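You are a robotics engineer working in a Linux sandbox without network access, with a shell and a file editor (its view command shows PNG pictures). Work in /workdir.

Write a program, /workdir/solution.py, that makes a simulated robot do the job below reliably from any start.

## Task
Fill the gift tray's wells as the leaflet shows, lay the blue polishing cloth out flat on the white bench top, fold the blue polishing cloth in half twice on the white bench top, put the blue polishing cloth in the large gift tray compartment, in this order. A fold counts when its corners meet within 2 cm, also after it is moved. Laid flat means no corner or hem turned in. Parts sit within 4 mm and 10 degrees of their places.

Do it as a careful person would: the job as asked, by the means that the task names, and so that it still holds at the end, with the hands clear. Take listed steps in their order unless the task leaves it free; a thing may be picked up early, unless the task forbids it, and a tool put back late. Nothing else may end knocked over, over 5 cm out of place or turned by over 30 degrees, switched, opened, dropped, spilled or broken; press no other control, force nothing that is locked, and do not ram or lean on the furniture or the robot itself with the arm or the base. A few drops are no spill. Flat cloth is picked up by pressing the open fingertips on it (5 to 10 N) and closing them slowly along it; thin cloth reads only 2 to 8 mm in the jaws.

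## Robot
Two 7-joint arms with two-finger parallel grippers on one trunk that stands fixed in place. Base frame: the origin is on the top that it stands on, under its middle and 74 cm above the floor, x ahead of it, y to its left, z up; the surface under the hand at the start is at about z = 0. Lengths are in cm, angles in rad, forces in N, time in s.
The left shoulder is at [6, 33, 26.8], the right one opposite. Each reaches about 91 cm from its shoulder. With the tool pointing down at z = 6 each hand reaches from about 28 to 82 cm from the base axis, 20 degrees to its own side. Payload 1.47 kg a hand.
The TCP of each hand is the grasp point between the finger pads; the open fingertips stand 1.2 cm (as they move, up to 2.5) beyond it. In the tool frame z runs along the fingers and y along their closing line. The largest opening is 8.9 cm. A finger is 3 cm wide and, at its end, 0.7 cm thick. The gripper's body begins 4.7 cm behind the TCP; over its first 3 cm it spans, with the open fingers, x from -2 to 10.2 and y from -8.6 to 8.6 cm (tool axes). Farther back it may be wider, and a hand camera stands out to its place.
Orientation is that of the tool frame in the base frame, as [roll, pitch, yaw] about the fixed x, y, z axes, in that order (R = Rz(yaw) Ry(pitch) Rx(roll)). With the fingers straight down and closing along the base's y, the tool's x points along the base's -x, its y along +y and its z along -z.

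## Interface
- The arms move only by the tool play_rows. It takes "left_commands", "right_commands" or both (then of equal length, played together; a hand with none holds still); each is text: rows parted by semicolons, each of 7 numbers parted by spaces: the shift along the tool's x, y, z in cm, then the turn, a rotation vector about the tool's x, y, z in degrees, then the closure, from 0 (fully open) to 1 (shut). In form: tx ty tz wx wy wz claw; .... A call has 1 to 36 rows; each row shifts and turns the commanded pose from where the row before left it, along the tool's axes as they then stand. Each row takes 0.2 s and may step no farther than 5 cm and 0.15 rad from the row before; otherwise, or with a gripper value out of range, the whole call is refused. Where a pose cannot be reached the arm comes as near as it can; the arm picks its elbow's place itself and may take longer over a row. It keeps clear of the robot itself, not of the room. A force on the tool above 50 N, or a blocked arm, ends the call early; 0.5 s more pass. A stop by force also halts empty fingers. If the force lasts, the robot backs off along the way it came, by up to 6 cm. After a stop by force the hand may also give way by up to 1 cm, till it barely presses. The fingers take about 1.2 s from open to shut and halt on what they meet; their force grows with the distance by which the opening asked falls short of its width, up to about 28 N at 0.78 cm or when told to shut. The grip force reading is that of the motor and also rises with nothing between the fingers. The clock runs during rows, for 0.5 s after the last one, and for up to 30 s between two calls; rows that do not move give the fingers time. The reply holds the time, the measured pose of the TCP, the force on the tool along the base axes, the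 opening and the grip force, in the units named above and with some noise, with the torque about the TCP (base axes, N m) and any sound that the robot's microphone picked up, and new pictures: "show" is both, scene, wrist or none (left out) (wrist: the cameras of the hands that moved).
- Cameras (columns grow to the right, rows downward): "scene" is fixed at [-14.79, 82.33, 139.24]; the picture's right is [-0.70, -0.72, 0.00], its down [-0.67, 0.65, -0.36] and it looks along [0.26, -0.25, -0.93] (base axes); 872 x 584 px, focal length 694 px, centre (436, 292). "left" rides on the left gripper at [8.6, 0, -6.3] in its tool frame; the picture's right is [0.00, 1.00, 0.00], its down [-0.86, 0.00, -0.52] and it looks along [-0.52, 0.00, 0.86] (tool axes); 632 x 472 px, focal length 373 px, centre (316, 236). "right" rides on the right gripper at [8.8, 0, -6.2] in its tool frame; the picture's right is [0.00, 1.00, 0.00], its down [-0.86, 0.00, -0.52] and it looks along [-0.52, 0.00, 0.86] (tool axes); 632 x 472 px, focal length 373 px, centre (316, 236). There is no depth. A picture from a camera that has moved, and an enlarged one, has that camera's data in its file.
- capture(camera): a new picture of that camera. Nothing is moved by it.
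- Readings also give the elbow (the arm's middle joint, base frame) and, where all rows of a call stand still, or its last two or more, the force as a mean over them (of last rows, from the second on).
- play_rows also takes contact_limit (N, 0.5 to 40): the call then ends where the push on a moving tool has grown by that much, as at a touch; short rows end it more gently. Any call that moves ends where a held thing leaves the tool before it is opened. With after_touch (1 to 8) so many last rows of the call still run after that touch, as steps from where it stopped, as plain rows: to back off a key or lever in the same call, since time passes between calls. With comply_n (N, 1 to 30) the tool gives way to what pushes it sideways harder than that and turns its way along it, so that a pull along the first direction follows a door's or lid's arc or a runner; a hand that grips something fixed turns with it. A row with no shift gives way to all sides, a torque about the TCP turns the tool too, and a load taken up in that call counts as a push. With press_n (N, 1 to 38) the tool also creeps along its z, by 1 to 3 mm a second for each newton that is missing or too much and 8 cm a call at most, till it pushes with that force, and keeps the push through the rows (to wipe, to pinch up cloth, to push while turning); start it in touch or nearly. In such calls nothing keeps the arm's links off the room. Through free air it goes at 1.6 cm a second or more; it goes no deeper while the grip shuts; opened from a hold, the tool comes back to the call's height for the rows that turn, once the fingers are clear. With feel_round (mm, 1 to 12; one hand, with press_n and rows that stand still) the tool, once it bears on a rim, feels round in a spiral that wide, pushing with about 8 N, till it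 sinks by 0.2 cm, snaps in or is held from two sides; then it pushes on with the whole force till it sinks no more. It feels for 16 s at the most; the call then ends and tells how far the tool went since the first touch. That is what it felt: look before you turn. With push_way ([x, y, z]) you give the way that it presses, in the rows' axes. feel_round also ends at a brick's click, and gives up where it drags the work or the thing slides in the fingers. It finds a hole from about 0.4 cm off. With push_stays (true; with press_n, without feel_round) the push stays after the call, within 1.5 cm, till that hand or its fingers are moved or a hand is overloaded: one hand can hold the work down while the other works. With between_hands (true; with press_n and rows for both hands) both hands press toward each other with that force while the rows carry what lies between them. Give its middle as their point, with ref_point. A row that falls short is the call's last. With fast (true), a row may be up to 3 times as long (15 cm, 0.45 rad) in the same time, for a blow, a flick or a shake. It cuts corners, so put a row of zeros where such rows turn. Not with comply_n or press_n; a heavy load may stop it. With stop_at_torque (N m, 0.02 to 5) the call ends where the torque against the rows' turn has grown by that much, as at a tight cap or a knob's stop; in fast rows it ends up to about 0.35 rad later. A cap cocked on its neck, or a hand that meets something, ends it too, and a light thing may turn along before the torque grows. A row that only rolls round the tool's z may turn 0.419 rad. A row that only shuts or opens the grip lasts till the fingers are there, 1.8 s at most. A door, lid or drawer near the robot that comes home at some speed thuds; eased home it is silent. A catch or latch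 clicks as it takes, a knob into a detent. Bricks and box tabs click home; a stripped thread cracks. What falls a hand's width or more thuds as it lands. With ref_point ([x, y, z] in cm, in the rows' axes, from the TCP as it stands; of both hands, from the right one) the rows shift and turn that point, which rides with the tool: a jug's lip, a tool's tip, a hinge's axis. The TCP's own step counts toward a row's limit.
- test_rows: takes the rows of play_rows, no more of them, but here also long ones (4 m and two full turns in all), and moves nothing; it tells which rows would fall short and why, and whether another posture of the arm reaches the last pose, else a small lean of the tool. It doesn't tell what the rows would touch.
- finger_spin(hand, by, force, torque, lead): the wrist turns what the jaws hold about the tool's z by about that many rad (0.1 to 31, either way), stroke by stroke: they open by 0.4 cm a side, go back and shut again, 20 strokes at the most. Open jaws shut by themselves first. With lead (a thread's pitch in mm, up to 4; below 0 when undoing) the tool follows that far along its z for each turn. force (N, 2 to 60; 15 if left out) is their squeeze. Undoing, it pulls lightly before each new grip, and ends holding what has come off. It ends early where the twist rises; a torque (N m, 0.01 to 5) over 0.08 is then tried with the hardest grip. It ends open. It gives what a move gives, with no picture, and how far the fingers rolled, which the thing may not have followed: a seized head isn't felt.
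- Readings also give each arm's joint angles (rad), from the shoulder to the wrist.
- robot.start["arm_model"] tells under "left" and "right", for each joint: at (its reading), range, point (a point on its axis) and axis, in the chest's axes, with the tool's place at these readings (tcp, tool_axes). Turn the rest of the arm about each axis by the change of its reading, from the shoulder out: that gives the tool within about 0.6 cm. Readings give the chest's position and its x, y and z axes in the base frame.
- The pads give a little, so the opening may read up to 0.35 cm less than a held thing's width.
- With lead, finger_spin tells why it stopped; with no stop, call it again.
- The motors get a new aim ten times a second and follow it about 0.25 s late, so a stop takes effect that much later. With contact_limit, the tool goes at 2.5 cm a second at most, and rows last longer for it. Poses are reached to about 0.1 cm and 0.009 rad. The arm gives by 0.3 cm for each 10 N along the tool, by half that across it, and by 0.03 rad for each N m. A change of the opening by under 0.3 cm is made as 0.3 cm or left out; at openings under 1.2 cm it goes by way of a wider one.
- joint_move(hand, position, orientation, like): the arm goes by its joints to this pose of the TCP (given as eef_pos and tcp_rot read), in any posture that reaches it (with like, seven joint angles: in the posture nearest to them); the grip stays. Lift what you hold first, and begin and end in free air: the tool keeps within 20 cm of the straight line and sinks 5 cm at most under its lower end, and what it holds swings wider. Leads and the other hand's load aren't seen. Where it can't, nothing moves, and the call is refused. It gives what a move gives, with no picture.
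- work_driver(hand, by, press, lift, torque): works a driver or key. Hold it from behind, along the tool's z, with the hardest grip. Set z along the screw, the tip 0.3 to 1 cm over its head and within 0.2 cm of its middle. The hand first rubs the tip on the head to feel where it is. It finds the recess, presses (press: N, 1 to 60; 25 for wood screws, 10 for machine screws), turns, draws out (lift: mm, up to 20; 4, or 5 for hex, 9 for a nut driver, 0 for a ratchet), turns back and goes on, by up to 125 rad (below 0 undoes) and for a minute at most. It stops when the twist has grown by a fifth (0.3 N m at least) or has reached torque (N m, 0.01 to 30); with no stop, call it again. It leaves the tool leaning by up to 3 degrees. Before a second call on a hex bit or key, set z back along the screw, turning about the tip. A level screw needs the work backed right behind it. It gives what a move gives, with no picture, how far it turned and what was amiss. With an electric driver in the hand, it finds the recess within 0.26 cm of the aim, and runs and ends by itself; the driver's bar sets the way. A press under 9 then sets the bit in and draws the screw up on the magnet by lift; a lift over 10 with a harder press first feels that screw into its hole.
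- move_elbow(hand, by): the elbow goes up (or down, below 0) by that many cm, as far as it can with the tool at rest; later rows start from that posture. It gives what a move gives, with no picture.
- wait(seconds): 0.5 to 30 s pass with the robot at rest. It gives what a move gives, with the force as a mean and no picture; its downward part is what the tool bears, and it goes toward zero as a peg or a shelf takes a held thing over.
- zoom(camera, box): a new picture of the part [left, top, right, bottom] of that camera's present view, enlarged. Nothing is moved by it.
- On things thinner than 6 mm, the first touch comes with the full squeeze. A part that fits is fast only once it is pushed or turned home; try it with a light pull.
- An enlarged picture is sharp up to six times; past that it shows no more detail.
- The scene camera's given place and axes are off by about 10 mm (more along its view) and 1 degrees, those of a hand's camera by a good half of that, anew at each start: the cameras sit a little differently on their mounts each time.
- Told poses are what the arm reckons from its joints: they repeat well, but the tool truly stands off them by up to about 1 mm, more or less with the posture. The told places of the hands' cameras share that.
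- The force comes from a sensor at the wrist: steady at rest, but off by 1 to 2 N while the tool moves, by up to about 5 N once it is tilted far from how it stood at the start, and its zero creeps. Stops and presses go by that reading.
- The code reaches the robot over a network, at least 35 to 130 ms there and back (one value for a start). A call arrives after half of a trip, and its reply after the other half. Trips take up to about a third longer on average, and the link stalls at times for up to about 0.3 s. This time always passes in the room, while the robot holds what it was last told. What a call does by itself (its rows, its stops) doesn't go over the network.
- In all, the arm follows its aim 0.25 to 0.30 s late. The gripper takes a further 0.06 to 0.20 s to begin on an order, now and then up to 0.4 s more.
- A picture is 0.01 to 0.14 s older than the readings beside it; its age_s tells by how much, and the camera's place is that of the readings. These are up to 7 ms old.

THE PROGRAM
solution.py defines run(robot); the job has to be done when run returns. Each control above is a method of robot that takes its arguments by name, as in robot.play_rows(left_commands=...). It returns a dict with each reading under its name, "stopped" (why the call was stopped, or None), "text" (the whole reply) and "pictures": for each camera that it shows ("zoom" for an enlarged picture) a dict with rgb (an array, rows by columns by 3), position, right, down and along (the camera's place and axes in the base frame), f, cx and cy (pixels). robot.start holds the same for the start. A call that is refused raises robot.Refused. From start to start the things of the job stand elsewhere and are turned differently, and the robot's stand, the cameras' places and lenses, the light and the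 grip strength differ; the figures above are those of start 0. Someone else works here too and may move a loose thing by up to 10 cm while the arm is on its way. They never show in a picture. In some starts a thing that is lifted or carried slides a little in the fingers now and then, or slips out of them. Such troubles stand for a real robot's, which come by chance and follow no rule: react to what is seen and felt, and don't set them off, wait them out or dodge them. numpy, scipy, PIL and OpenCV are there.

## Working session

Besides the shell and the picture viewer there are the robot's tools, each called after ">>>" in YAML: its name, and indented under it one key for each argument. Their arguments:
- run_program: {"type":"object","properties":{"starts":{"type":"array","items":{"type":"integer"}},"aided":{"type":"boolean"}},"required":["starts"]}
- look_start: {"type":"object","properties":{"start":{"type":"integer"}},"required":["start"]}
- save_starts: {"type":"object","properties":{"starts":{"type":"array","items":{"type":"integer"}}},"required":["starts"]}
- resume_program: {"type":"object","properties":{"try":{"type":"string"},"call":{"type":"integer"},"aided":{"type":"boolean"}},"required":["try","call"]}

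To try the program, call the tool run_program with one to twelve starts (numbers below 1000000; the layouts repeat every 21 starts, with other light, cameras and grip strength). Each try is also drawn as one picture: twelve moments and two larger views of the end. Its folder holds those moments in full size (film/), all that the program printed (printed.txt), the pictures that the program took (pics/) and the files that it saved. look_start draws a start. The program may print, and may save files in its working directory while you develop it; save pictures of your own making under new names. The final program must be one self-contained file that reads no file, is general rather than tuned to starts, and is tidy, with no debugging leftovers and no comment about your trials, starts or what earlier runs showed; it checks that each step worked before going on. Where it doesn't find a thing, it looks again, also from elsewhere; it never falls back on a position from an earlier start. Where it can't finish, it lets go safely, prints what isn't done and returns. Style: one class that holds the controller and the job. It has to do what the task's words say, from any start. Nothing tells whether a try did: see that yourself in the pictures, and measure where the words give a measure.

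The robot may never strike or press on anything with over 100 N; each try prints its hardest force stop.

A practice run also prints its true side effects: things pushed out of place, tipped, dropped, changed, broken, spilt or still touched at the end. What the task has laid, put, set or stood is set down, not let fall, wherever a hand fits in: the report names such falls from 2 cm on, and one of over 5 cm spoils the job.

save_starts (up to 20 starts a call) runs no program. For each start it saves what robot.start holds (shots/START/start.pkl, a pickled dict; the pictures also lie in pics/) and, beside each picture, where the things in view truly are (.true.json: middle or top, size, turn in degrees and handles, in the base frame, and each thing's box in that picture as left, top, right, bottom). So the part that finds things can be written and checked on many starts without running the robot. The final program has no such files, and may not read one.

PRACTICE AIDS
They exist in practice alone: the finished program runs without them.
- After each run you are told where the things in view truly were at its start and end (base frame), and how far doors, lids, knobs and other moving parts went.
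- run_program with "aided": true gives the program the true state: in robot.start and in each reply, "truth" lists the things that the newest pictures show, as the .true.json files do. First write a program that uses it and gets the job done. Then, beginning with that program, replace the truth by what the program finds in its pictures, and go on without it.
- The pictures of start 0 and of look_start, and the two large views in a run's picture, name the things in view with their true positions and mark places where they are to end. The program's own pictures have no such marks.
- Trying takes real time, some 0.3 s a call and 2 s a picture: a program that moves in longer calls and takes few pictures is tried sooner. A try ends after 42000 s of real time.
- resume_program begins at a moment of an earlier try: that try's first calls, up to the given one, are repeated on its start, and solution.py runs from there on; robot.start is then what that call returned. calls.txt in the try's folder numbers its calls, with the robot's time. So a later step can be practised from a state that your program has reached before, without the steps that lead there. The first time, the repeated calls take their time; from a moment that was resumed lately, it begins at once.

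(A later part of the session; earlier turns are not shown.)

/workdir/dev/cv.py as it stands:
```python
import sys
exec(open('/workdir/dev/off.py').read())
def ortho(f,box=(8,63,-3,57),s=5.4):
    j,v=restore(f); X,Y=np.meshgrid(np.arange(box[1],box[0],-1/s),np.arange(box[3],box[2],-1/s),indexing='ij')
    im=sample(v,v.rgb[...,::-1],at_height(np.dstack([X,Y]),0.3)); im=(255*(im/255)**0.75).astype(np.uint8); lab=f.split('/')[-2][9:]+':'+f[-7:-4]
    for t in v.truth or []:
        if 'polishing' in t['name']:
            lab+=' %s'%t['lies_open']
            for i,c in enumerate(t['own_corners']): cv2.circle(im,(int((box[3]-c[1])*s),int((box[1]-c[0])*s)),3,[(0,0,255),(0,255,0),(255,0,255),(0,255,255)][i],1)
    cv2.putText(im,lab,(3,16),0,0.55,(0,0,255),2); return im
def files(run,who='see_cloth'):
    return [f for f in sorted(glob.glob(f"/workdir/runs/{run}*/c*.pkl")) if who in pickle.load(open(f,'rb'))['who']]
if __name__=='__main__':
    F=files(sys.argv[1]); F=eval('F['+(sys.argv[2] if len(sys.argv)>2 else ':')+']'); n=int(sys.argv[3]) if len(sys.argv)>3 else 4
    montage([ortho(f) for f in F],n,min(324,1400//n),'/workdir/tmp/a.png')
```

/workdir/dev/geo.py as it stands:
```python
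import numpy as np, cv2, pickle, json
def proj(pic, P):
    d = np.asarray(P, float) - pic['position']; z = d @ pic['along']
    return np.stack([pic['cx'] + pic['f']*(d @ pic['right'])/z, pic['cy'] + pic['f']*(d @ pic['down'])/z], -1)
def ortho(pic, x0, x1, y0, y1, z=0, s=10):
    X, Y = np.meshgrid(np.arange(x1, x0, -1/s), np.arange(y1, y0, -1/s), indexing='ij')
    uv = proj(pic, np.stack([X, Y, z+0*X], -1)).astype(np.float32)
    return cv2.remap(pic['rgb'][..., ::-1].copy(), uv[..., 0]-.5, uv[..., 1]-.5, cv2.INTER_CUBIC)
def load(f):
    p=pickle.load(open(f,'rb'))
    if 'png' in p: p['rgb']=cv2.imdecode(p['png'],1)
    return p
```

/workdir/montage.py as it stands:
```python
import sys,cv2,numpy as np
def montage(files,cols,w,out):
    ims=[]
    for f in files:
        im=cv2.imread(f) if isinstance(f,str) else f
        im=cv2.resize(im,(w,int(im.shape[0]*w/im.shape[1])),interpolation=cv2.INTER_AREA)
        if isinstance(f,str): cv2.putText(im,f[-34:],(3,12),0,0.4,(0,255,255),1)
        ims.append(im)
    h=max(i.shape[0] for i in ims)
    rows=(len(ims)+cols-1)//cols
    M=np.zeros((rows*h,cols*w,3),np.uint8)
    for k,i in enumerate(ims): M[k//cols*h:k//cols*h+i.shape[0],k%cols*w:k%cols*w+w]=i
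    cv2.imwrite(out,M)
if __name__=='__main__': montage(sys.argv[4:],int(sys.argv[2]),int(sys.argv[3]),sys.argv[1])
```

```bash
cd /workdir && cat src/30_core.py src/40_look.py
```

```text
class GiftPacker:
    """The two-arm controller and the job. A step that can't go on raises RuntimeError."""

    def __init__(self, robot):
        self.robot = robot
        self.now = dict(robot.start)
        self.opening = {hand: self.now[hand + "_width"] for hand in SHOULDER}
        self.mount = {hand: np.zeros(7) for hand in SHOULDER}
        self.load = {hand: [] for hand in SHOULDER}
        self.white = {}
        self.tray = None
        self.leaflet = None
        self.clutter = {}
        self.loose = []
        self.filled = set()
        self.done = 0
        self.tolerances = iter(FLAT_TOLERANCES)
        self.random = np.random.default_rng(0)

    # ------------------------------------------------------------------ motion

    def pose(self, hand):
        """The measured pose, its yaw counted the way the last joint is wound."""
        axes = Rotation.from_euler("xyz", self.now[hand + "_tcp_rot"]).as_matrix()
        pose = pose_of(self.now[hand + "_eef_pos"], axes)
        spin = np.degrees(self.now[hand + "_joint angles"][6]) * (1 if hand == LEFT else -1)
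        near = heading(pose[:2] - SHOULDER[hand][:2]) - 180 + spin
        pose[3] = near + wrap(pose[3] - near)
        return pose

    def width(self, hand):
        return self.now[hand + "_width"]

    def twist(self, hand):
        """How far the upper arm is twisted, in rad."""
        return abs(self.now[hand + "_joint angles"][2])

    @staticmethod
    def unwound(hand, pose):
        """The same pose with the yaw that lies within the last joint's range."""
        middle = heading(pose[:2] - SHOULDER[hand][:2]) - 180
        return pose_at(pose, pose[2], middle + wrap(pose[3] - middle), pose[4:])

    @staticmethod
    def steps(waypoints, step=4.0, turn=7.5):
        """Poses along straight legs, the first left out. A waypoint may hold a pose per hand."""
        poses = []
        for a, b in zip(waypoints, waypoints[1:]):
            change = np.asarray(b) - a
            count = max(1, np.ceil(length(change[..., :3]).max() / step), np.ceil(length(change[..., 3:]).max() / turn))
            poses.extend(np.linspace(a, b, int(count) + 1)[1:])
        return np.array(poses)

    def room_distance(self, points):
        """Distance from points to the furniture, the robot's columns and the things on the bench."""
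        flat = points[..., :2]
        gaps = [BACK_WALL_X - points[..., 0], SIDE_WALL_Y - points[..., 1], box_distance(points, *SILL) - 0.5,
                length(flat) - 4.5]
        girth = np.interp(points[..., 2], [2, 4, 7, 15], [6.8, 5.8, 5.8, 7.3])
        gaps += [np.maximum(length(flat - shoulder[:2]) - girth, points[..., 2] - 30) for shoulder in SHOULDER.values()]
        if self.leaflet is not None:
            local = turned(flat - self.leaflet[:2], -self.leaflet[2])
            face = 0.454 * points[..., 2] - 0.891 * local[..., 0]
            beyond = np.stack([face, abs(local[..., 1]) - 21.0, points[..., 2] - 26.5], -1)
            gaps.append(box_distance(beyond, -1e3, 0) - 0.3)
        return np.min(gaps, 0)

    def clutter_distance(self, points, ignore=()):
        """Distance from points to the tray and to the loose things, each a set of upright cylinders."""
        gaps = [np.full(points.shape[:-1], 99.0)]
        if self.tray is not None and "tray" not in ignore:
            local = np.dstack([turned(points[..., :2] - self.tray[:2], -self.tray[2]), points[..., 2]])
            gaps.append(box_distance(local, [*-TRAY_HALF, -9], [*TRAY_HALF, TRAY_RIM]))
        upright = [(part.kind, part.xy, part.floor) for part in self.loose if "parts" not in ignore]
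        upright += [(WELLS[index].kind, self.on_tray(WELLS[index].xy), TRAY_FLOOR) for index in self.filled]
        cylinders = [[*xy, PARTS[kind].width * (0.62 if kind == "brooch" else 0.5), floor + PARTS[kind].height]
                     for kind, xy, floor in upright]
        cylinders += [row for name, rows in self.clutter.items() if name not in ignore for row in rows]
        if cylinders:
            x, y, radius, height = np.transpose(cylinders)
            low = points[..., 2] < height.max() + 8
            near = points[low][:, None]
            distance = np.maximum(length(near[..., :2] - np.c_[x, y]) - radius, near[..., 2] - height)
            gaps[0][low] = distance.min(1)
        return np.min(gaps, 0)

    def on_tray(self, local):
        return self.tray[:2] + turned(local, self.tray[2])

    def margins(self, paths, width=None, ignore=()):
        """The room that the arms have at each pose of their paths; below zero it can't be taken."""
        arms = {hand: sweep(hand, self.now[hand + "_joint angles"], paths.get(hand, [self.pose(hand)]),
                            width if width and hand in paths else self.width(hand), self.load[hand]) for hand in SHOULDER}
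        left, right = arms.values()
        apart = length(left.centres[:, :, None] - right.centres[:, None]) - left.radii[:, None] - right.radii
        gaps = [apart.min((1, 2))]
        for arm in map(arms.get, paths):
            distance = np.minimum(self.room_distance(arm.centres), self.clutter_distance(arm.centres, ignore))
            sill = (box_distance(arm.centres, *SILL) - arm.radii - 0.5).min(1)
            gaps += [arm.room, (distance - arm.radii).min(1), 3 * sill]
        return np.min(gaps, 0)

    def margin(self, ways, width=None, ignore=()):
        """The least room along each hand's waypoints, not counting the way to the first."""
        waypoints = np.stack(list(ways.values()), 1)
        lead = self.steps([np.array([self.pose(hand) for hand in ways]), waypoints[0]], 8.0, 25.0)
        poses = np.array([*lead, *self.steps(waypoints, 1.5)])
        return self.margins(dict(zip(ways, poses.swapaxes(0, 1))), width, ignore)[len(lead) - 1:].min()

    def play(self, paths, openings=None, **options):
        """Run the hands through equally many poses. Tells whether the rows were stopped."""
        rows = {}
        for hand, poses in paths.items():
            poses = np.vstack([self.pose(hand), poses])
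            axes = axes_of(poses)
            shifts = np.einsum("nij,ni->nj", axes[:-1], np.diff(poses[:, :3], axis=0))
            turns = Rotation.from_matrix(axes[:-1].transpose(0, 2, 1) @ axes[1:]).as_rotvec(degrees=True)
            asked = np.broadcast_to(self.opening[hand] if openings is None else openings, len(shifts))
            self.opening[hand] = asked[-1]
            table = np.c_[shifts, turns, np.clip(1 - asked / OPEN, 0, 1)]
            rows[hand + "_commands"] = [" ".join(f"{value:.4f}" for value in row) for row in table]
        for first in range(0, len(shifts), 36):
            commands = {key: ";".join(lines[first:first + 36]) for key, lines in rows.items()}
            self.now.update(self.robot.play_rows(**commands, **options))
            if self.now["stopped"]:
                return True
        return False

    def follow(self, paths, openings=None):
        """Play paths that should meet nothing, and check that the hands arrived. Cloth may drop off open fingers."""
        while self.play(paths, openings):
            if "left the tool" not in self.now["stopped"] or any(self.load[hand] or self.opening[hand] == 0 for hand in paths):
                raise RuntimeError(self.now["stopped"])
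            passed = sum(length(np.array(poses) - self.pose(hand)) for hand, poses in paths.items()).argmin()
            paths = {hand: poses[passed:] for hand, poses in paths.items()}
        for hand, poses in paths.items():
            if length(self.pose(hand)[:3] - poses[-1][:3]) > 1.5:
                raise RuntimeError(f"the {hand} hand fell short of its goal")

    def move(self, hand, *waypoints, step=3.0, opening=None):
        self.follow({hand: self.steps([self.pose(hand), *waypoints], step)}, opening)

    def grip(self, hand, opening, rows=1, **options):
        openings = np.linspace(self.opening[hand], opening, rows + 1)[1:]
        self.play({hand: np.tile(self.pose(hand), (rows, 1))}, openings, **options)

    def rest(self, seconds=0.5):
        self.now.update(self.robot.wait(seconds=seconds))

    def route(self, hand, goal, width, ignore=()):
        """Waypoints through free air: the plainest way if it is clear, else one bent until it is."""
        start, base = self.pose(hand), SHOULDER[hand][:2]

        def rated(vias):
            margins = self.margins({hand: self.steps([start, start, *vias, goal], 1.5)}, width, ignore)
            ramp = 0.12 * np.arange(len(margins)) - 0.4
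            wanted = np.minimum(1.2, np.minimum(margins[0] + ramp, max(margins[-1], 0.3) + ramp[::-1]))
            return SimpleNamespace(vias=vias, lack=(np.maximum(wanted - margins, 0) ** 2).sum(),
                                   passable=margins.min() > min(-0.3, margins[0] - 0.2, max(margins[-1], -0.7) - 0.1))

        bearing = (heading(start[:2] - base) + heading(goal[:2] - base)) / 2
        hub = base + 29.0 * toward(bearing) if hand == LEFT else [28.0, (start[1] + goal[1]) / 2]
        aside = turned(unit(goal[:2] - start[:2]), 90)
        plain = [[]] + [[shifted((start + goal) / 2, by * aside)] for by in (5, -5, 10, -10)]
        for z in sorted({max(start[2], goal[2], floor) for floor in (0.0, 14.0, 22.0, 30.0)}):
            plain += [[raised(start, z), raised(goal, z)],
                      [raised(start, z), pose_at(hub, z, (start[3] + goal[3]) / 2), raised(goal, z)]]
        plain += [[raised(start, max(start[2], 12)), pose_at(hub, 18, (start[3] + goal[3]) / 2), raised(goal, max(goal[2], 12))]]
        best = None
        for option in map(rated, plain):
            if best is None or option.lack < best.lack:
                best = option
            if best.lack < 0.05:
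                break
        for _ in range(400):
            if best.lack < 0.05:
                break
            vias = np.array(best.vias) if len(best.vias) else np.linspace(start, goal, 5)[1:-1]
            vias[self.random.integers(len(vias))] += self.random.normal(0, [2, 2, 2.5, 10, 6, 6]) * self.random.uniform(0.3, 1.5)
            vias[:, 2] = np.maximum(vias[:, 2], min(start[2], goal[2]))
            best = min(best, rated(vias), key=lambda option: option.lack)
        if not best.passable:
            raise RuntimeError(f"no clear way for the {hand} hand")
        return [*best.vias, goal]

    def travel(self, hand, goal, opening=None, ignore=(), step=4.5):
        way = self.route(hand, goal, self.width(hand) if opening is None else opening, ignore)
        self.move(hand, *way, step=step, opening=opening)

    def go_home(self, hand):
        """Go to the waiting place and there undo the twist that the upper arm has gathered."""
        home = HOME[hand]
        if length(self.pose(hand) - home) > 1.5:
            self.travel(hand, home)
        if self.twist(hand) > 0.2:
            joints = [np.radians(heading(home[:2] - SHOULDER[hand][:2])) * JOINT_SENSE[hand][0], -0.3, 0.0, 2.3, 0.0, 1.1, 0.0]
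            self.now.update(self.robot.joint_move(
                hand=hand, position=home[:3].tolist(), orientation=Rotation.from_matrix(axes_of(home)).as_euler("xyz").tolist(),
                like=sweep(hand, joints, np.tile(home, (3, 1)), OPEN, []).joints.tolist()))

    # ------------------------------------------------------------------ seeing

    def view_of(self, hand, picture):
        """A picture's camera, its colour contrasts and the pixels that the fingers leave clear."""
        image = cv2.GaussianBlur(picture["rgb"].astype(np.float32), (0, 0), 0.8)
        grey = image.min(2)
        white = self.white.setdefault(hand, np.median(image[grey > np.percentile(grey, 60)], 0))
        r, g, b = (image * white.mean() / white).transpose(2, 0, 1)
        view = SimpleNamespace(
            origin=np.array(picture["position"]), axes=np.array([picture[key] for key in ("right", "down", "along")]).T,
            focal=picture["f"], centre=np.array([picture["cx"], picture["cy"]]), mount=self.mount[hand],
            red=contrast(r, g), yellow=contrast(g, b), blue=contrast(b, r), light=g / np.percentile(grey, 85))
        pose, half, tip = self.pose(hand), self.width(hand) / 2, fingertip(self.width(hand))
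        fingers = np.zeros(grey.shape, np.uint8)
        for side in (-1, 1):
            box = [[x, side * (half + y), tip - z] for x in (-1.7, 1.7) for y, z in [(-0.3, -0.3), (1.2, -0.3), (-0.3, 7), (3.5, 6)]]
            corners = to_pixels(view, pose[:3] + box @ axes_of(pose).T)
            cv2.fillConvexPoly(fingers, cv2.convexHull(corners.astype(np.int32)), 1)
        view.clear = fingers == 0
        return view

    def look(self, hand):
        self.rest()
        return self.view_of(hand, self.robot.capture(camera=hand)["pictures"][hand])

    def calibrate(self, views):
        """Find how the left camera sits on its mount, and the tray, from the wells seen from all sides."""
        sightings = well_sightings(views, self.tray, WELLS)
        if len({id(view) for view, _, _ in sightings}) < 4:
            return False
        fit = robust_fit(lambda x: np.r_[well_errors(sightings, x[:3], x[3:]), 0.05 * x[3:]], np.r_[self.tray, np.zeros(7)])
        if np.percentile(abs(fit.fun), 80) > 0.1:
            return False
        self.tray, self.mount[LEFT][:] = fit.x[:3], fit.x[3:]
        return True

    def track_tray(self, view, well):
        """Set the tray's place right by an empty well. Tells whether that was seen about where it should be."""
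        sightings = well_sightings([view], self.tray, [well])
        if not sightings:
            return False
        fit = robust_fit(lambda xy: well_errors(sightings, np.r_[xy, self.tray[2]]), self.tray[:2])
        if np.percentile(abs(fit.fun), 80) > 0.1 or length(fit.x - self.tray[:2]) > 1.5:
            return False
        self.tray[:2] = fit.x
        return True

    def floor_at(self, xy):
        """The height that a part at this place stands on."""
        local = turned(xy - self.tray[:2], -self.tray[2])
        return TRAY_FLOOR if (abs(local) < TRAY_HALF).all() else 0.0

    def in_sight(self, view, xy):
        """Whether this is a place on the bench that neither the leaflet nor the room hides from the view."""
        return xy[0] > FRONT_EDGE_X and self.room_distance(np.linspace([*xy, 2.2], view.origin, 30)).min() > 0.3

    def green_spots(self, view):
        """The places on the bare bench at which a view shows a ring's green band."""
        bands = [to_level(view, pixels, 2.5) for pixels in outlines(view, np.minimum(-view.red, view.yellow), 0.12, convex=True)]
        spots = [band.mean(0) for band in bands if 4 < area(band) < 25]
        return [xy for xy in spots if self.in_sight(view, xy) and self.floor_at(xy) == 0]

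    def parts_in(self, view, kinds):
        """The upright parts of these kinds that a view shows, on the bench or the tray."""
        found = []
        for kind in kinds:
            shape = PARTS[kind]
            for pixels in outlines(view, *part_colour(view, kind), convex=kind != "phial"):
                flat = to_level(view, pixels, 2.2)
                xy = flat.mean(0)
                if not (self.in_sight(view, xy) and 0.12 < area(flat) / shape.width ** 2 < 2.0 and stands_out(view, kind, pixels)):
                    continue
                z = self.floor_at(xy)
                fit = robust_fit(lambda place: part_errors(view, shape, pixels, place, z), xy)
                error = np.percentile(abs(fit.fun), 75)
                if error < 0.13 + 0.001 * length([*xy, 2.2] - view.origin):
                    turn = brooch_heading(view, fit.x, z) if kind == "brooch" else None
                    found.append(SimpleNamespace(kind=kind, xy=fit.x, floor=z, turn=turn))
        return found

    def take_stock(self, view):
        """Note the parts in view as seated or loose. Gives the loose ones."""
        fresh = []
        for part in self.parts_in(view, {well.kind for index, well in enumerate(WELLS) if index not in self.filled}):
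            seats = {index for index, well in enumerate(WELLS)
                     if well.kind == part.kind and length(self.on_tray(well.xy) - part.xy) < 0.45}
            self.filled |= seats
            if all(length(self.on_tray(WELLS[index].xy) - part.xy) > 2.0 for index in self.filled):
                fresh.append(part)
        # A glint of gold on a larger part can pass for a thimble.
        larger = [part for part in fresh + self.loose if part.kind != "thimble"]
        fresh = [part for part in fresh if part.kind != "thimble" or all(length(part.xy - other.xy) > 2.4 for other in larger)]
        self.loose = fresh + [old for old in self.loose if all(length(old.xy - new.xy) > 2.0 for new in fresh)]
        return fresh
```

```bash
cd /workdir && cat dev/dbg.py dev/e39.py mk.sh; ls runs/101_start64 | head -20; ls runs/101_start64 | wc -l
```

```text
import pickle as _pk, time as _tm, sys as _sys, traceback as _tb
np.set_printoptions(precision=2, suppress=True, linewidth=200)
_log = open('log.txt', 'w')
def LOG(*a): print(*a, file=_log, flush=True)
class Spy:
    def __init__(s, robot):
        s.r = robot; s.start = robot.start; s.Refused = robot.Refused; s.n = 0; s.st = dict(robot.start); s.truth = robot.start.get('truth'); s.t0 = _tm.time(); s.job = None
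    def __getattr__(s, name):
        f = getattr(s.r, name)
        def call(**k):
            who = '>'.join(x.name for x in _tb.extract_stack()[-7:-1] if x.name not in ('g', 'play', 'follow', 'run', '<module>', 'main', '_run_module_as_main', '_run_code', '<lambda>', '<listcomp>'))
            if _tm.time()-s.t0 > CAP: raise TimeoutError('cap')
            r = f(**k); s.n += 1
            s.truth = r.get('truth', s.truth)
            if name in ('capture', 'zoom'):
                pic = list(r['pictures'].values())[0]
                _pk.dump({**{a: b for a, b in pic.items() if a != 'rgb'}, 'cam': k['camera'], 'truth': s.truth, 'who': who, 'job': {a: b for a, b in vars(s.job).items() if a not in ('robot', 'now')} if s.job else None,
                          'png': cv2.imencode('.png', pic['rgb'])[1], 'st': {a: b for a, b in s.st.items() if a not in ('pictures', 'truth')}}, open(f'c{s.n:03d}.pkl', 'wb'))
                LOG(f'#{s.n} cap {k["camera"]} {who}')
                if 'see_cloth' in who: s.cloth()
            else:
                s.st.update(r)
                hands = [h for h in ('left', 'right') if h+'_commands' in k or k.get('hand') == h]
                for h in hands:
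                    LOG(f"#{s.n} [{_tm.time()-s.t0:.0f}s t={s.st['t']:.0f}] {who} {h[0]} {pose_of(s.st[h+'_eef_pos'], Rotation.from_euler('xyz', s.st[h+'_tcp_rot']).as_matrix())} z={s.st[h+'_eef_pos'][2]} F={np.array(s.st[h+'_contact_force'])} M={np.array(s.st[h+'_moment'])*100} w={s.st[h+"_width"]},g={s.st[h+'_grip_force']} q3,7={s.st[h+'_joint angles'][2]:.1f},{s.st[h+'_joint angles'][6]:.1f}")
                for h in hands if s.job else []:
                    a = sweep(h, s.st[h+'_joint angles'], [pose_of(s.st[h+'_eef_pos'], Rotation.from_euler('xyz', s.st[h+'_tcp_rot']).as_matrix())], 1, [])
                    d = (box_distance(a.centres, *SILL)-a.radii).min()
                    if d < 0.35: LOG('    !! NEAR SILL %.2f' % d, h, who[-30:])
                for l in r['text'].split('\n'):
                    if not l.startswith(('t:', 'left_', 'right_', 'chest', 'head pan', 'stops so', 'hardest', 'truth')) and ('joints allow' not in l or 'out of reach' in l) and 'push on the' not in l and 'as much as was asked' not in l: LOG('    !!', l.replace("out of reach, approached as far as the arm can", "OOR")[:250])
            return r
        return call
    def things(s, name): return [t for t in s.truth or [] if name in t['name']]
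    def cloth(s):
        for t in s.things('polishing cloth'): LOG('CLOTH', t['own_corners'], 'open', t['lies_open'], 'top', t['top_z']); return np.array(t['own_corners'])
def begin(robot):
    spy = Spy(robot); j = GiftPacker(spy); spy.job = j
    for h in SHOULDER:
        if robot.start[h+'_grip_force'] > 5: j.opening[h] = 0.0
    j.clutter['shirt'] = [(20, -8, 11, 11)]
    return spy, j
def trace(*names):
    def wrapm(name):
        f = getattr(GiftPacker, name)
        def g(*a, **k):
            r = f(*a, **k)
            def fmt(v):
                if isinstance(v, SimpleNamespace): return '{'+' '.join(f'{a}={fmt(b)}' for a, b in vars(v).items() if np.size(b) < 13)+'}'
                if isinstance(v, (list, tuple)): return '['+' '.join(map(fmt, v))+']'
                return f'{v:.2f}' if isinstance(v, (float, np.floating)) else str(v).replace('\n', '')
            LOG('   =', name, fmt(r), a[0].tray if name in ('track_tray', 'calibrate') else '')
            return r
        setattr(GiftPacker, name, g)
    for n in names: wrapm(n)
def guarded(f):
    def run(robot):
        try: f(robot)
        except Exception as e: LOG('FAIL', _tb.format_exc()); print('FAIL', repr(e))
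    return run
def snap(*names):
    def wrapm(name):
        f = getattr(GiftPacker, name)
        def g(j, hands, *a, **k):
            r = f(j, hands, *a, **k)
            for h in hands: j.robot.capture(camera=h)
            return r
        setattr(GiftPacker, name, g)
    for n in names: wrapm(n)
def watch(*names):
    play = GiftPacker.play
    def g(j, paths, *a, **k):
        r = play(j, paths, *a, **k); st = [x.name for x in _tb.extract_stack()]
        if any(all(p in st for p in n.split('>')) for n in names) and 'travel' not in st and 'touch_down' not in st:
            for h in paths: j.robot.capture(camera=h)
            j.robot.cloth()
        return r
    g.__code__ = g.__code__.replace(co_name='g'); GiftPacker.play = g
_fo = frame_of
def frame_of(cloth, *a):
    f = _fo(cloth, *a)
    if hasattr(cloth, 'told'): return f
    cloth.told = 1; LOG('FRAME area %.2f' % (cloth.area/28.7**2), 'mid', f.middle, 'h %.0f' % f.heading, 'sides', f.sides, 'skew %.1f stray %.1f' % (f.skew, f.stray), 'blunt', length(cloth.outline-f.corners[:,None]).min(1)); return f
class suppress:
    def __init__(s, *e): s.e = e
    def __enter__(s): pass
    def __exit__(s, t, e, tb):
        if t and issubclass(t, s.e): return True
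def short(j, f):
    C = j.robot.cloth(); out = []
    for c in f.corners:
        i = length(C[:,:2]-c).argmin(); out.append('c%d %.1f z%.1f' % (i, (c-C[i,:2]) @ unit(c-f.middle), C[i,2]))
    LOG('SHORT', ' | '.join(out))
class RuntimeError(RuntimeError):
    def __init__(s, *a): super().__init__(*a); LOG('    !! RAISE', *a, '>'.join(x.name for x in _tb.extract_stack()[-6:-1] if x.name != 'g'))
_sm = GiftPacker.stroke_out
def _smooth(j, h, flaw): LOG('SMOOTH %d %.1f' % (round(wrap(flaw.inward+180-LANE[2])/45)*45, flaw.lack)); _sm(j, h, flaw)
GiftPacker.stroke_out = _smooth
_sc = GiftPacker.see_corner
def _seec(j, c):
    r = _sc(j, c); C = j.robot.cloth(); t = ''
    if C is not None: i = length(C[:,:2]-r.xy).argmin(); d = turned(C[i,:2]-r.xy, -r.inward); t = 'c%d in %.1f lat %.1f z %.1f' % (i, *d, C[i,2])
    LOG('CORNER %d lack %.2f h %.1f' % (round(wrap(c.inward+180-LANE[2])/45)*45, r.lack, r.height), t); return r
GiftPacker.see_corner = _seec
_uc = GiftPacker.uncurl
def _unc(j, c): LOG('UNCURL'); _uc(j, c)
GiftPacker.uncurl = _unc
_ft = find_tray
def find_tray(v): r = _ft(v); LOG('TRAY', r); return r
CAP = 9000
_fw = GiftPacker.fill_wells
GiftPacker.fill_wells = lambda j: (_fw(j), LOG('FILLED', j.filled))
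_fl = GiftPacker.fold_lengthwise
GiftPacker.fold_lengthwise = lambda j, f: (short(j, f), _fl(j, f))
@guarded
def run(robot):
    s, j = begin(robot); j.clutter = {}
    trace('hang', 'bite'); watch('fold_lengthwise>steer', 'fold_across>slip_off', 'fold_across>steer', 'lay_in_tray>move')
    j.work(); print('DONE')
cat src/[0-8]*.py dev/dbg.py "$@" > solution.py; python3 -m py_compile solution.py
c004.pkl
c007.pkl
c010.pkl
c013.pkl
c016.pkl
c019.pkl
c022.pkl
c025.pkl
c030.pkl
c036.pkl
c040.pkl
c048.pkl
c052.pkl
c058.pkl
c062.pkl
c070.pkl
c074.pkl
c080.pkl
c086.pkl
c090.pkl
44
```

```bash
cd /workdir && for r in 101_start64 101_start70 102_start1; do echo == $r; grep -v '^TRAY' runs/$r/log.txt | sed -n '1,/FILLED/p' | grep -nE '!!|FAIL|Error|seek|set_aside' | cut -c1-220 | head -30; done; cat dev/cp.py dev/fp.py
```

```text
== 101_start64
65:    !! stopped in row 4 (left hand): the held thing left the tool; the commanded pose is now the measured one
71:#90 cap left pick_up>approach>seek>survey>look_from>look
73:#93 cap left pick_up>approach>seek>survey>look_from>look
75:#96 cap left pick_up>approach>seek>survey>look_from>look
77:#99 cap left pick_up>approach>seek>survey>look_from>look
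79:#102 cap left pick_up>approach>seek>survey>look_from>look
81:#105 cap left pick_up>approach>seek>survey>look_from>look
83:#108 cap left pick_up>approach>seek>survey>look_from>look
85:#111 cap left pick_up>approach>seek>survey>look_from>look
87:#114 cap left pick_up>approach>seek>survey>look_from>look
89:#117 cap left pick_up>approach>seek>survey>look_from>look
91:#120 cap left pick_up>approach>seek>survey>look_from>look
93:#123 cap left pick_up>approach>seek>survey>look_from>look
95:#126 cap left pick_up>approach>seek>survey>look_from>look
97:#129 cap left pick_up>approach>seek>survey>look_from>look
99:#132 cap left pick_up>approach>seek>survey>look_from>look
101:#135 cap left pick_up>approach>seek>survey>look_from>look
103:#138 cap left pick_up>approach>seek>survey>look_from>look
105:#141 cap left pick_up>approach>seek>survey>look_from>look
106:    !! RAISE no upright pot was found run>fill_wells>pick_up>approach>seek
107:FAIL Traceback (most recent call last):
== 101_start70
74:#97 [144s t=144] fill_wells>deliver>set_aside>carry l [ 16.38  79.69   8.16 135.02   0.02   0.11] z=8.16 F=[-0.6  0.2 -1. ] M=[-4. -9.  1.] w=3.96,g=19.1 q3,7=-0.3,-2.2
75:#98 [149s t=148] fill_wells>deliver>set_aside>lower l [ 16.37  79.73   4.31 135.02   0.1    0.19] z=4.31 F=[-0.7 -0.2  0.5] M=[-1. -8.  1.] w=3.96,g=18.8 q3,7=-0.3,-2.3
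123:    !! stopped in row 9 (left hand): the held thing left the tool; the commanded pose is now the measured one
129:#168 cap left pick_up>approach>seek>survey>look_from>look
131:#171 cap left pick_up>approach>seek>survey>look_from>look
133:#174 cap left pick_up>approach>seek>survey>look_from>look
135:#177 cap left pick_up>approach>seek>survey>look_from>look
137:#180 cap left pick_up>approach>seek>survey>look_from>look
139:#183 cap left pick_up>approach>seek>survey>look_from>look
141:#186 cap left pick_up>approach>seek>survey>look_from>look
143:#189 cap left pick_up>approach>seek>survey>look_from>look
145:#192 cap left pick_up>approach>seek>survey>look_from>look
147:#195 cap left pick_up>approach>seek>survey>look_from>look
149:#198 cap left pick_up>approach>seek>survey>look_from>look
151:#201 cap left pick_up>approach>seek>survey>look_from>look
153:#204 cap left pick_up>approach>seek>survey>look_from>look
155:#207 cap left pick_up>approach>seek>survey>look_from>look
157:#210 cap left pick_up>approach>seek>survey>look_from>look
159:#213 cap left pick_up>approach>seek>survey>look_from>look
161:#216 cap left pick_up>approach>seek>survey>look_from>look
163:#219 cap left pick_up>approach>seek>survey>look_from>look
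164:    !! RAISE no upright thimble was found run>fill_wells>pick_up>approach>seek
165:FAIL Traceback (most recent call last):
== 102_start1
67:    !! stopped in row 7 (left hand): the held thing left the tool; the commanded pose is now the measured one
73:#88 cap left pick_up>approach>seek>survey>look_from>look
75:#91 cap left pick_up>approach>seek>survey>look_from>look
77:#94 cap left pick_up>approach>seek>survey>look_from>look
79:#97 cap left pick_up>approach>seek>survey>look_from>look
81:#100 cap left pick_up>approach>seek>survey>look_from>look
83:#103 cap left pick_up>approach>seek>survey>look_from>look
85:#106 cap left pick_up>approach>seek>survey>look_from>look
87:#109 cap left pick_up>approach>seek>survey>look_from>look
89:#112 cap left pick_up>approach>seek>survey>look_from>look
91:#115 cap left pick_up>approach>seek>survey>look_from>look
93:#118 cap left pick_up>approach>seek>survey>look_from>look
95:#121 cap left pick_up>approach>seek>survey>look_from>look
97:#124 cap left pick_up>approach>seek>survey>look_from>look
99:#127 cap left pick_up>approach>seek>survey>look_from>look
101:#130 cap left pick_up>approach>seek>survey>look_from>look
107:#138 cap left pick_up>approach>seek>survey>look_from>look
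109:#141 cap left pick_up>approach>seek>survey>look_from>look
111:#144 cap left pick_up>approach>seek>survey>look_from>look
113:#147 cap left pick_up>approach>seek>survey>look_from>look
115:#150 cap left pick_up>approach>seek>survey>look_from>look
117:#153 cap left pick_up>approach>seek>survey>look_from>look
119:#156 cap left pick_up>approach>seek>survey>look_from>look
121:#159 cap left pick_up>approach>seek>survey>look_from>look
123:#162 cap left pick_up>approach>seek>survey>look_from>look
125:#165 cap left pick_up>approach>seek>survey>look_from>look
127:#168 cap left pick_up>approach>seek>survey>look_from>look
129:#171 cap left pick_up>approach>seek>survey>look_from>look
131:#174 cap left pick_up>approach>seek>survey>look_from>look
133:#177 cap left pick_up>approach>seek>survey>look_from>look
import sys
exec(open('/workdir/dev/cv.py').read().split("if __name__")[0])
# ortho views: RUN cols width start:call,call ...
ims=[]
for a in sys.argv[4:]:
    s,cs=a.split(':')
    for c in cs.split(','):
        f=[f for f in sorted(glob.glob(f'/workdir/runs/{sys.argv[1]}_start{s}/c*.pkl')) if int(f.split('/c')[-1][:-4])<=int(c)][-1]
        im=ortho(f,(10,60,0,50),6); T=[t for t in pickle.load(open(f,'rb'))['truth'] or [] if 'polishing' in t['name']]
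        if T: cv2.putText(im,'z '+' '.join(k+'%.1f'%q[2] for k,q in zip('rgmy',T[0]['own_corners'])),(3,294),0,0.55,(0,0,255),2)
        ims.append(im)
montage(ims,int(sys.argv[2]),int(sys.argv[3]),'/workdir/tmp/a.png')
exec(open('/workdir/dev/off.py').read())
# pictures after the last spread: RUN_start regex cols width
import re
ims=[]
for d in sorted(glob.glob(f'/workdir/runs/{sys.argv[1]}')):
  for f in sorted(glob.glob(d+'/c*.pkl'),key=lambda f:int(f.split('/c')[-1][:-4])):
    w=pickle.load(open(f,'rb'))['who']
    if re.search(sys.argv[2],w):
        im=load(f)['rgb'][...,::-1].copy(); cv2.putText(im,d.split('start')[-1]+' '+f.split('/')[-1][:-4],(5,30),0,1,(0,0,255),2); ims.append(im)
montage(ims,int(sys.argv[3]),int(sys.argv[4]),'/workdir/tmp/a.png')
```

```bash
cd /workdir && cat > dev/sl.py <<'EOF'
import glob, re, pickle, sys
n=0
for d in sorted(glob.glob('runs/*_start*')):
    try: L=open(d+'/log.txt').read().split('\n')
    except: continue
    if not any('fill_wells' in l or 'pick_up' in l for l in L): continue
    n+=1
    for i,l in enumerate(L):
        if 'left the tool' in l and re.search('pick_up|deliver', L[i-1]):
            call=int(L[i-1].split()[0][1:])
            w=[re.search(r'w=([\d.]+)',x) for x in L[max(0,i-8):i-1]]; w=[x.group(1) for x in w if x]
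            fs=[f for f in sorted(glob.glob(d+'/c*.pkl')) if int(f.split('/c')[-1][:-4])>call][:6]
            seen={}
            for f in fs:
                for t in pickle.load(open(f,'rb'))['truth'] or []: seen[t['name']]=t
            m=re.search(r' l \[ *([-\d.]+) +([-\d.]+) +([-\d.]+)',L[i-1]); x,y,z=map(float,m.groups())
            print(d[5:],call,L[i-1].split()[3][-22:],(x,y,z),w[-1:])
print(n)
EOF
python3 dev/sl.py; python3 - <<'EOF'
import pickle
for r,c in (('101_start64',141),('101_start70',219),('102_start1',177)):
    seen={}
    for k in (c-6,c-3,c):
        for t in pickle.load(open(f'/workdir/runs/{r}/c{k:03d}.pkl','rb'))['truth']: seen[t['name']]=t
    print(r)
    for n,t in seen.items():
        if any(w in n for w in ('pot','thimble','phial','brooch','ring')): print('  ',{k:v for k,v in t.items() if k not in ('box',)})
EOF
```

```text
050_start0 142 fill_wells>g>pick_up (22.69, 62.86, 8.99) ['4.0']
050_start8 205 fill_wells>g>pick_up (25.55, 54.97, 8.96) ['3.92']
050_start9 141 fill_wells>g>pick_up (31.2, 49.93, 8.99) ['4.0']
051_start9 172 ll_wells>deliver>carry (37.16, 64.78, 8.28) ['3.8']
059_start13 185 fill_wells>pick_up (29.22, 57.98, 8.2) ['3.93']
061_start0 149 ll_wells>deliver>carry (35.53, 47.98, 8.27) ['3.97']
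062_start14 81 ll_wells>deliver>carry (30.4, 31.63, 9.03) ['3.96']
062_start4 149 fill_wells>pick_up (31.45, 54.01, 8.2) ['3.81']
063_start0 82 ll_wells>deliver>carry (29.81, 37.23, 14.01) ['4.0']
078_start11 127 ll_wells>deliver>carry (21.44, 76.02, 8.21) ['3.8']
081_start38 126 ork>fill_wells>pick_up (45.69, 46.08, 8.2) ['3.8']
091_start43 38 ll_wells>deliver>carry (18.15, 92.98, 8.3) ['3.19']
091_start50 160 ork>fill_wells>pick_up (25.58, 54.96, 8.24) ['3.92']
096_start60 151 ll_wells>deliver>carry (44.21, 42.13, 13.95) ['4.02']
100_start66 162 ll_wells>deliver>carry (31.35, 67.37, 8.25) ['3.84']
101_start64 82 ll_wells>deliver>carry (34.54, 44.35, 14.0) ['4.0']
101_start70 160 ll_wells>deliver>carry (25.44, 78.36, 8.45) ['1.67']
102_start1 80 ll_wells>deliver>carry (29.89, 65.57, 8.28) ['2.56']
102_start14 159 fill_wells>pick_up (36.23, 49.41, 8.13) ['3.96']
103_start6 105 ll_wells>deliver>carry (33.0, 39.1, 8.31) ['1.76']
103_start6 142 fill_wells>pick_up (36.88, 52.78, 8.23) ['3.92']
156
101_start64
101_start70
   {'name': 'napkin ring', 'centre': [31.0, 58.5, 1.4], 'size': [4.0, 3.8, 2.8], 'yaw': -74.0, 'tilt': 0, 'foot_top_z': [0.0, 2.8]}
   {'name': 'thimble', 'centre': [28.4, 76.8, 2.6], 'size': [2.0, 2.0, 2.7], 'yaw': -131.0, 'tilt': 94, 'foot_top_z': [1.2, 4.1]}
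   {'name': 'pill pot', 'centre': [33.2, 86.6, 2.1], 'size': [4.0, 4.0, 3.1], 'yaw': 143.0, 'tilt': 0, 'foot_top_z': [0.5, 3.6]}
   {'name': 'polish phial', 'centre': [33.5, 80.1, 3.1], 'size': [2.6, 2.6, 5.2], 'yaw': -60.0, 'tilt': 0, 'foot_top_z': [0.5, 5.7]}
   {'name': 'brooch mount', 'centre': [33.5, 73.7, 1.8], 'size': [3.6, 3.6, 2.5], 'yaw': -89.0, 'tilt': 0, 'foot_top_z': [0.5, 3.0]}
102_start1
   {'name': 'napkin ring', 'centre': [27.9, 58.0, 1.4], 'size': [4.0, 3.8, 2.8], 'yaw': -84.0, 'tilt': 0, 'foot_top_z': [0.0, 2.8]}
   {'name': 'thimble', 'centre': [28.2, 27.5, 1.4], 'size': [2.0, 2.0, 2.7], 'yaw': -91.0, 'tilt': 0, 'foot_top_z': [0.0, 2.7]}
   {'name': 'pill pot', 'centre': [35.2, 41.5, 1.6], 'size': [4.0, 4.0, 3.1], 'yaw': -100.0, 'tilt': 0, 'foot_top_z': [0.0, 3.1]}
   {'name': 'polish phial', 'centre': [31.4, 59.9, 1.3], 'size': [2.6, 2.6, 5.2], 'yaw': -132.0, 'tilt': 90, 'foot_top_z': [-0.5, 3.1]}
   {'name': 'brooch mount', 'centre': [27.1, 69.8, 1.8], 'size': [3.6, 3.6, 2.5], 'yaw': -89.0, 'tilt': 0, 'foot_top_z': [0.5, 3.0]}
```

```bash
cd /workdir && sed -n 58,70p runs/101_start64/log.txt | cut -c1-200; ls runs/101_start64/film runs/101_start64/*.png runs/101_start64/*.txt; cat dev/off.py; python3 - <<'EOF'
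exec(open('/workdir/dev/off.py').read())
ims=[]
for r,cs in (('101_start64',(86,90,93,96)),('101_start70',(164,168,171,174)),('102_start1',(84,88,91,94))):
    for c in cs:
        im=load(f'/workdir/runs/{r}/c{c:03d}.pkl')['rgb'][...,::-1].copy(); cv2.putText(im,r+' %d'%c,(5,30),0,1,(0,0,255),2); ims.append(im)
montage(ims,4,480,'/workdir/tmp/a.png')
EOF
```

```text
#74 cap left fill_wells>pick_up>approach>look
#75 [102s t=108] fill_wells>pick_up>move l [  35.24   41.34    8.2  -134.91    0.06   -0.06] z=8.2 F=[0.1 0.  0.1] M=[0. 1. 0.] w=5.44,g=0.1 q3,7=0.4,0.4
#76 [104s t=112] fill_wells>pick_up l [  35.36   41.72    3.66 -134.91    0.06   -0.06] z=3.66 F=[ 0.   0.1 -0.1] M=[-2. -1.  0.] w=5.44,g=0.1 q3,7=0.4,0.4
#77 [105s t=112] fill_wells>pick_up>move l [  35.24   41.5     3.66 -134.91    0.06   -0.06] z=3.66 F=[ 0.2  0.3 -0.4] M=[-4.  2.  0.] w=5.44,g=0.0 q3,7=0.4,0.4
#78 [107s t=114] fill_wells>pick_up>grip l [  35.24   41.54    3.66 -135.19    0.1     0.23] z=3.66 F=[-0.1  0.   0.4] M=[0. 2. 0.] w=4.0,g=24.9 q3,7=0.4,0.4
#80 cap left fill_wells>pick_up>look
#81 [110s t=117] fill_wells>pick_up l [  35.2    41.52    8.28 -135.19   -0.15    0.15] z=8.28 F=[ 0.1 -0.2 -0.3] M=[4. 1. 0.] w=4.0,g=24.7 q3,7=0.4,0.4
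#82 [111s t=118] fill_wells>deliver>carry l [  34.54   44.35   14.   -140.98   -0.06    0.07] z=14.0 F=[0.1 0.1 0.1] M=[-1.  1.  1.] w=3.14,g=0.1 q3,7=0.3,0.2
    !! stopped in row 4 (left hand): the held thing left the tool; the commanded pose is now the measured one
#83 [112s t=120] fill_wells>deliver>let_go>grip l [  34.53   44.36   13.98 -140.92   -0.02    0.03] z=13.98 F=[ 0.  -0.1  0. ] M=[ 2. -1.  0.] w=4.51,g=0.0 q3,7=0.3,0.2
#84 [113s t=120] fill_wells>deliver>let_go>move l [  34.53   44.36   13.98 -140.92   -0.02    0.03] z=13.98 F=[ 0.1  0.2 -0.1] M=[-3.  1.  0.] w=4.51,g=0.1 q3,7=0.3,0.2
#86 cap left fill_wells>look
#87 [115s t=124] fill_wells>go_home>travel>move l [  32.07   57.93   24.02 -135.31   -0.14    0.15] z=24.02 F=[0.1 0.1 0.1] M=[-2.  1.  0.] w=4.51,g=0.0 q3,7=0.0,-0.0
runs/101_start64/calls.txt
runs/101_start64/film.png
runs/101_start64/log.txt
runs/101_start64/printed.txt

runs/101_start64/film:
00_0s.png
01_17s.png
02_32s.png
03_51s.png
04_61s.png
05_79s.png
06_92s.png
07_112s.png
08_128s.png
09_156s.png
10_175s.png
11_208s.png
import glob, pickle, sys
src=''.join(open(f).read() for f in sorted(glob.glob('/workdir/src/[0-8]*.py')))
exec(compile(src,'src','exec'))
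np.set_printoptions(precision=2, suppress=True, linewidth=200)
P = lambda *a: np.array((list(a)+[0, 0])[:6], float)
def offline(n=1):
    return GiftPacker(SimpleNamespace(start=pickle.load(open(f'/workdir/shots/{n}/start.pkl','rb'))))
sys.path[:0]=['/workdir/dev','/workdir']
from geo import load
from montage import montage
def vload(j, f):
    p = load(f); j.now.update(p['st']); v = j.view_of(p['cam'], p); v.truth = p['truth']; v.rgb = p['rgb']; v.file = f; v.p = p; return v
KIND = {'brooch mount':'brooch','polish phial':'phial','pill pot':'pot','thimble':'thimble','napkin ring':'ring'}
def restore(f):
    p = load(f); j = offline(); vars(j).update(p['job']); return j, vload(j, f)
def why(j, v, kind, floor=0.0):
    for px in outlines(v, *part_colour(v, kind), convex=kind!="phial"):
        flat = to_level(v, px, 2.2+floor); f = robust_fit(lambda x: part_errors(v, PARTS[kind], px, x, floor), flat.mean(0))
        print(v.file[-8:], kind, px.mean(0), f.x, 'area %.2f' % (area(flat)/PARTS[kind].width**2), stands_out(v, kind, px), 'err', np.percentile(abs(f.fun), [50, 75]), 'room %.1f' % j.room_distance(np.linspace([*flat.mean(0), 2.2+floor], v.origin, 30)).min())
def show(v, kind, c, floor=0.0, size=110):
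    q0 = np.round(to_pixels(v, np.r_[c, floor+2.0])); k = 330/size
    im = cv2.resize(cv2.getRectSubPix(v.rgb[..., ::-1].copy(), (size, size), tuple(q0-.5)), None, fx=k, fy=k, interpolation=cv2.INTER_CUBIC); im = (255*(im/255.)**0.7).astype(np.uint8)
    for px in outlines(v, *part_colour(v, kind), convex=kind!="phial"):
        for q in px: cv2.circle(im, tuple(((q-q0+size/2)*k).astype(int)), 1, (0, 255, 0))
    for z, r in PARTS[kind].profile:
        for q in to_pixels(v, at_height(c+r*toward(np.arange(0, 360, 8.)), floor+z)): cv2.circle(im, tuple(((q-q0+size/2)*k).astype(int)), 0, (255, 255, 0))
    return im
```

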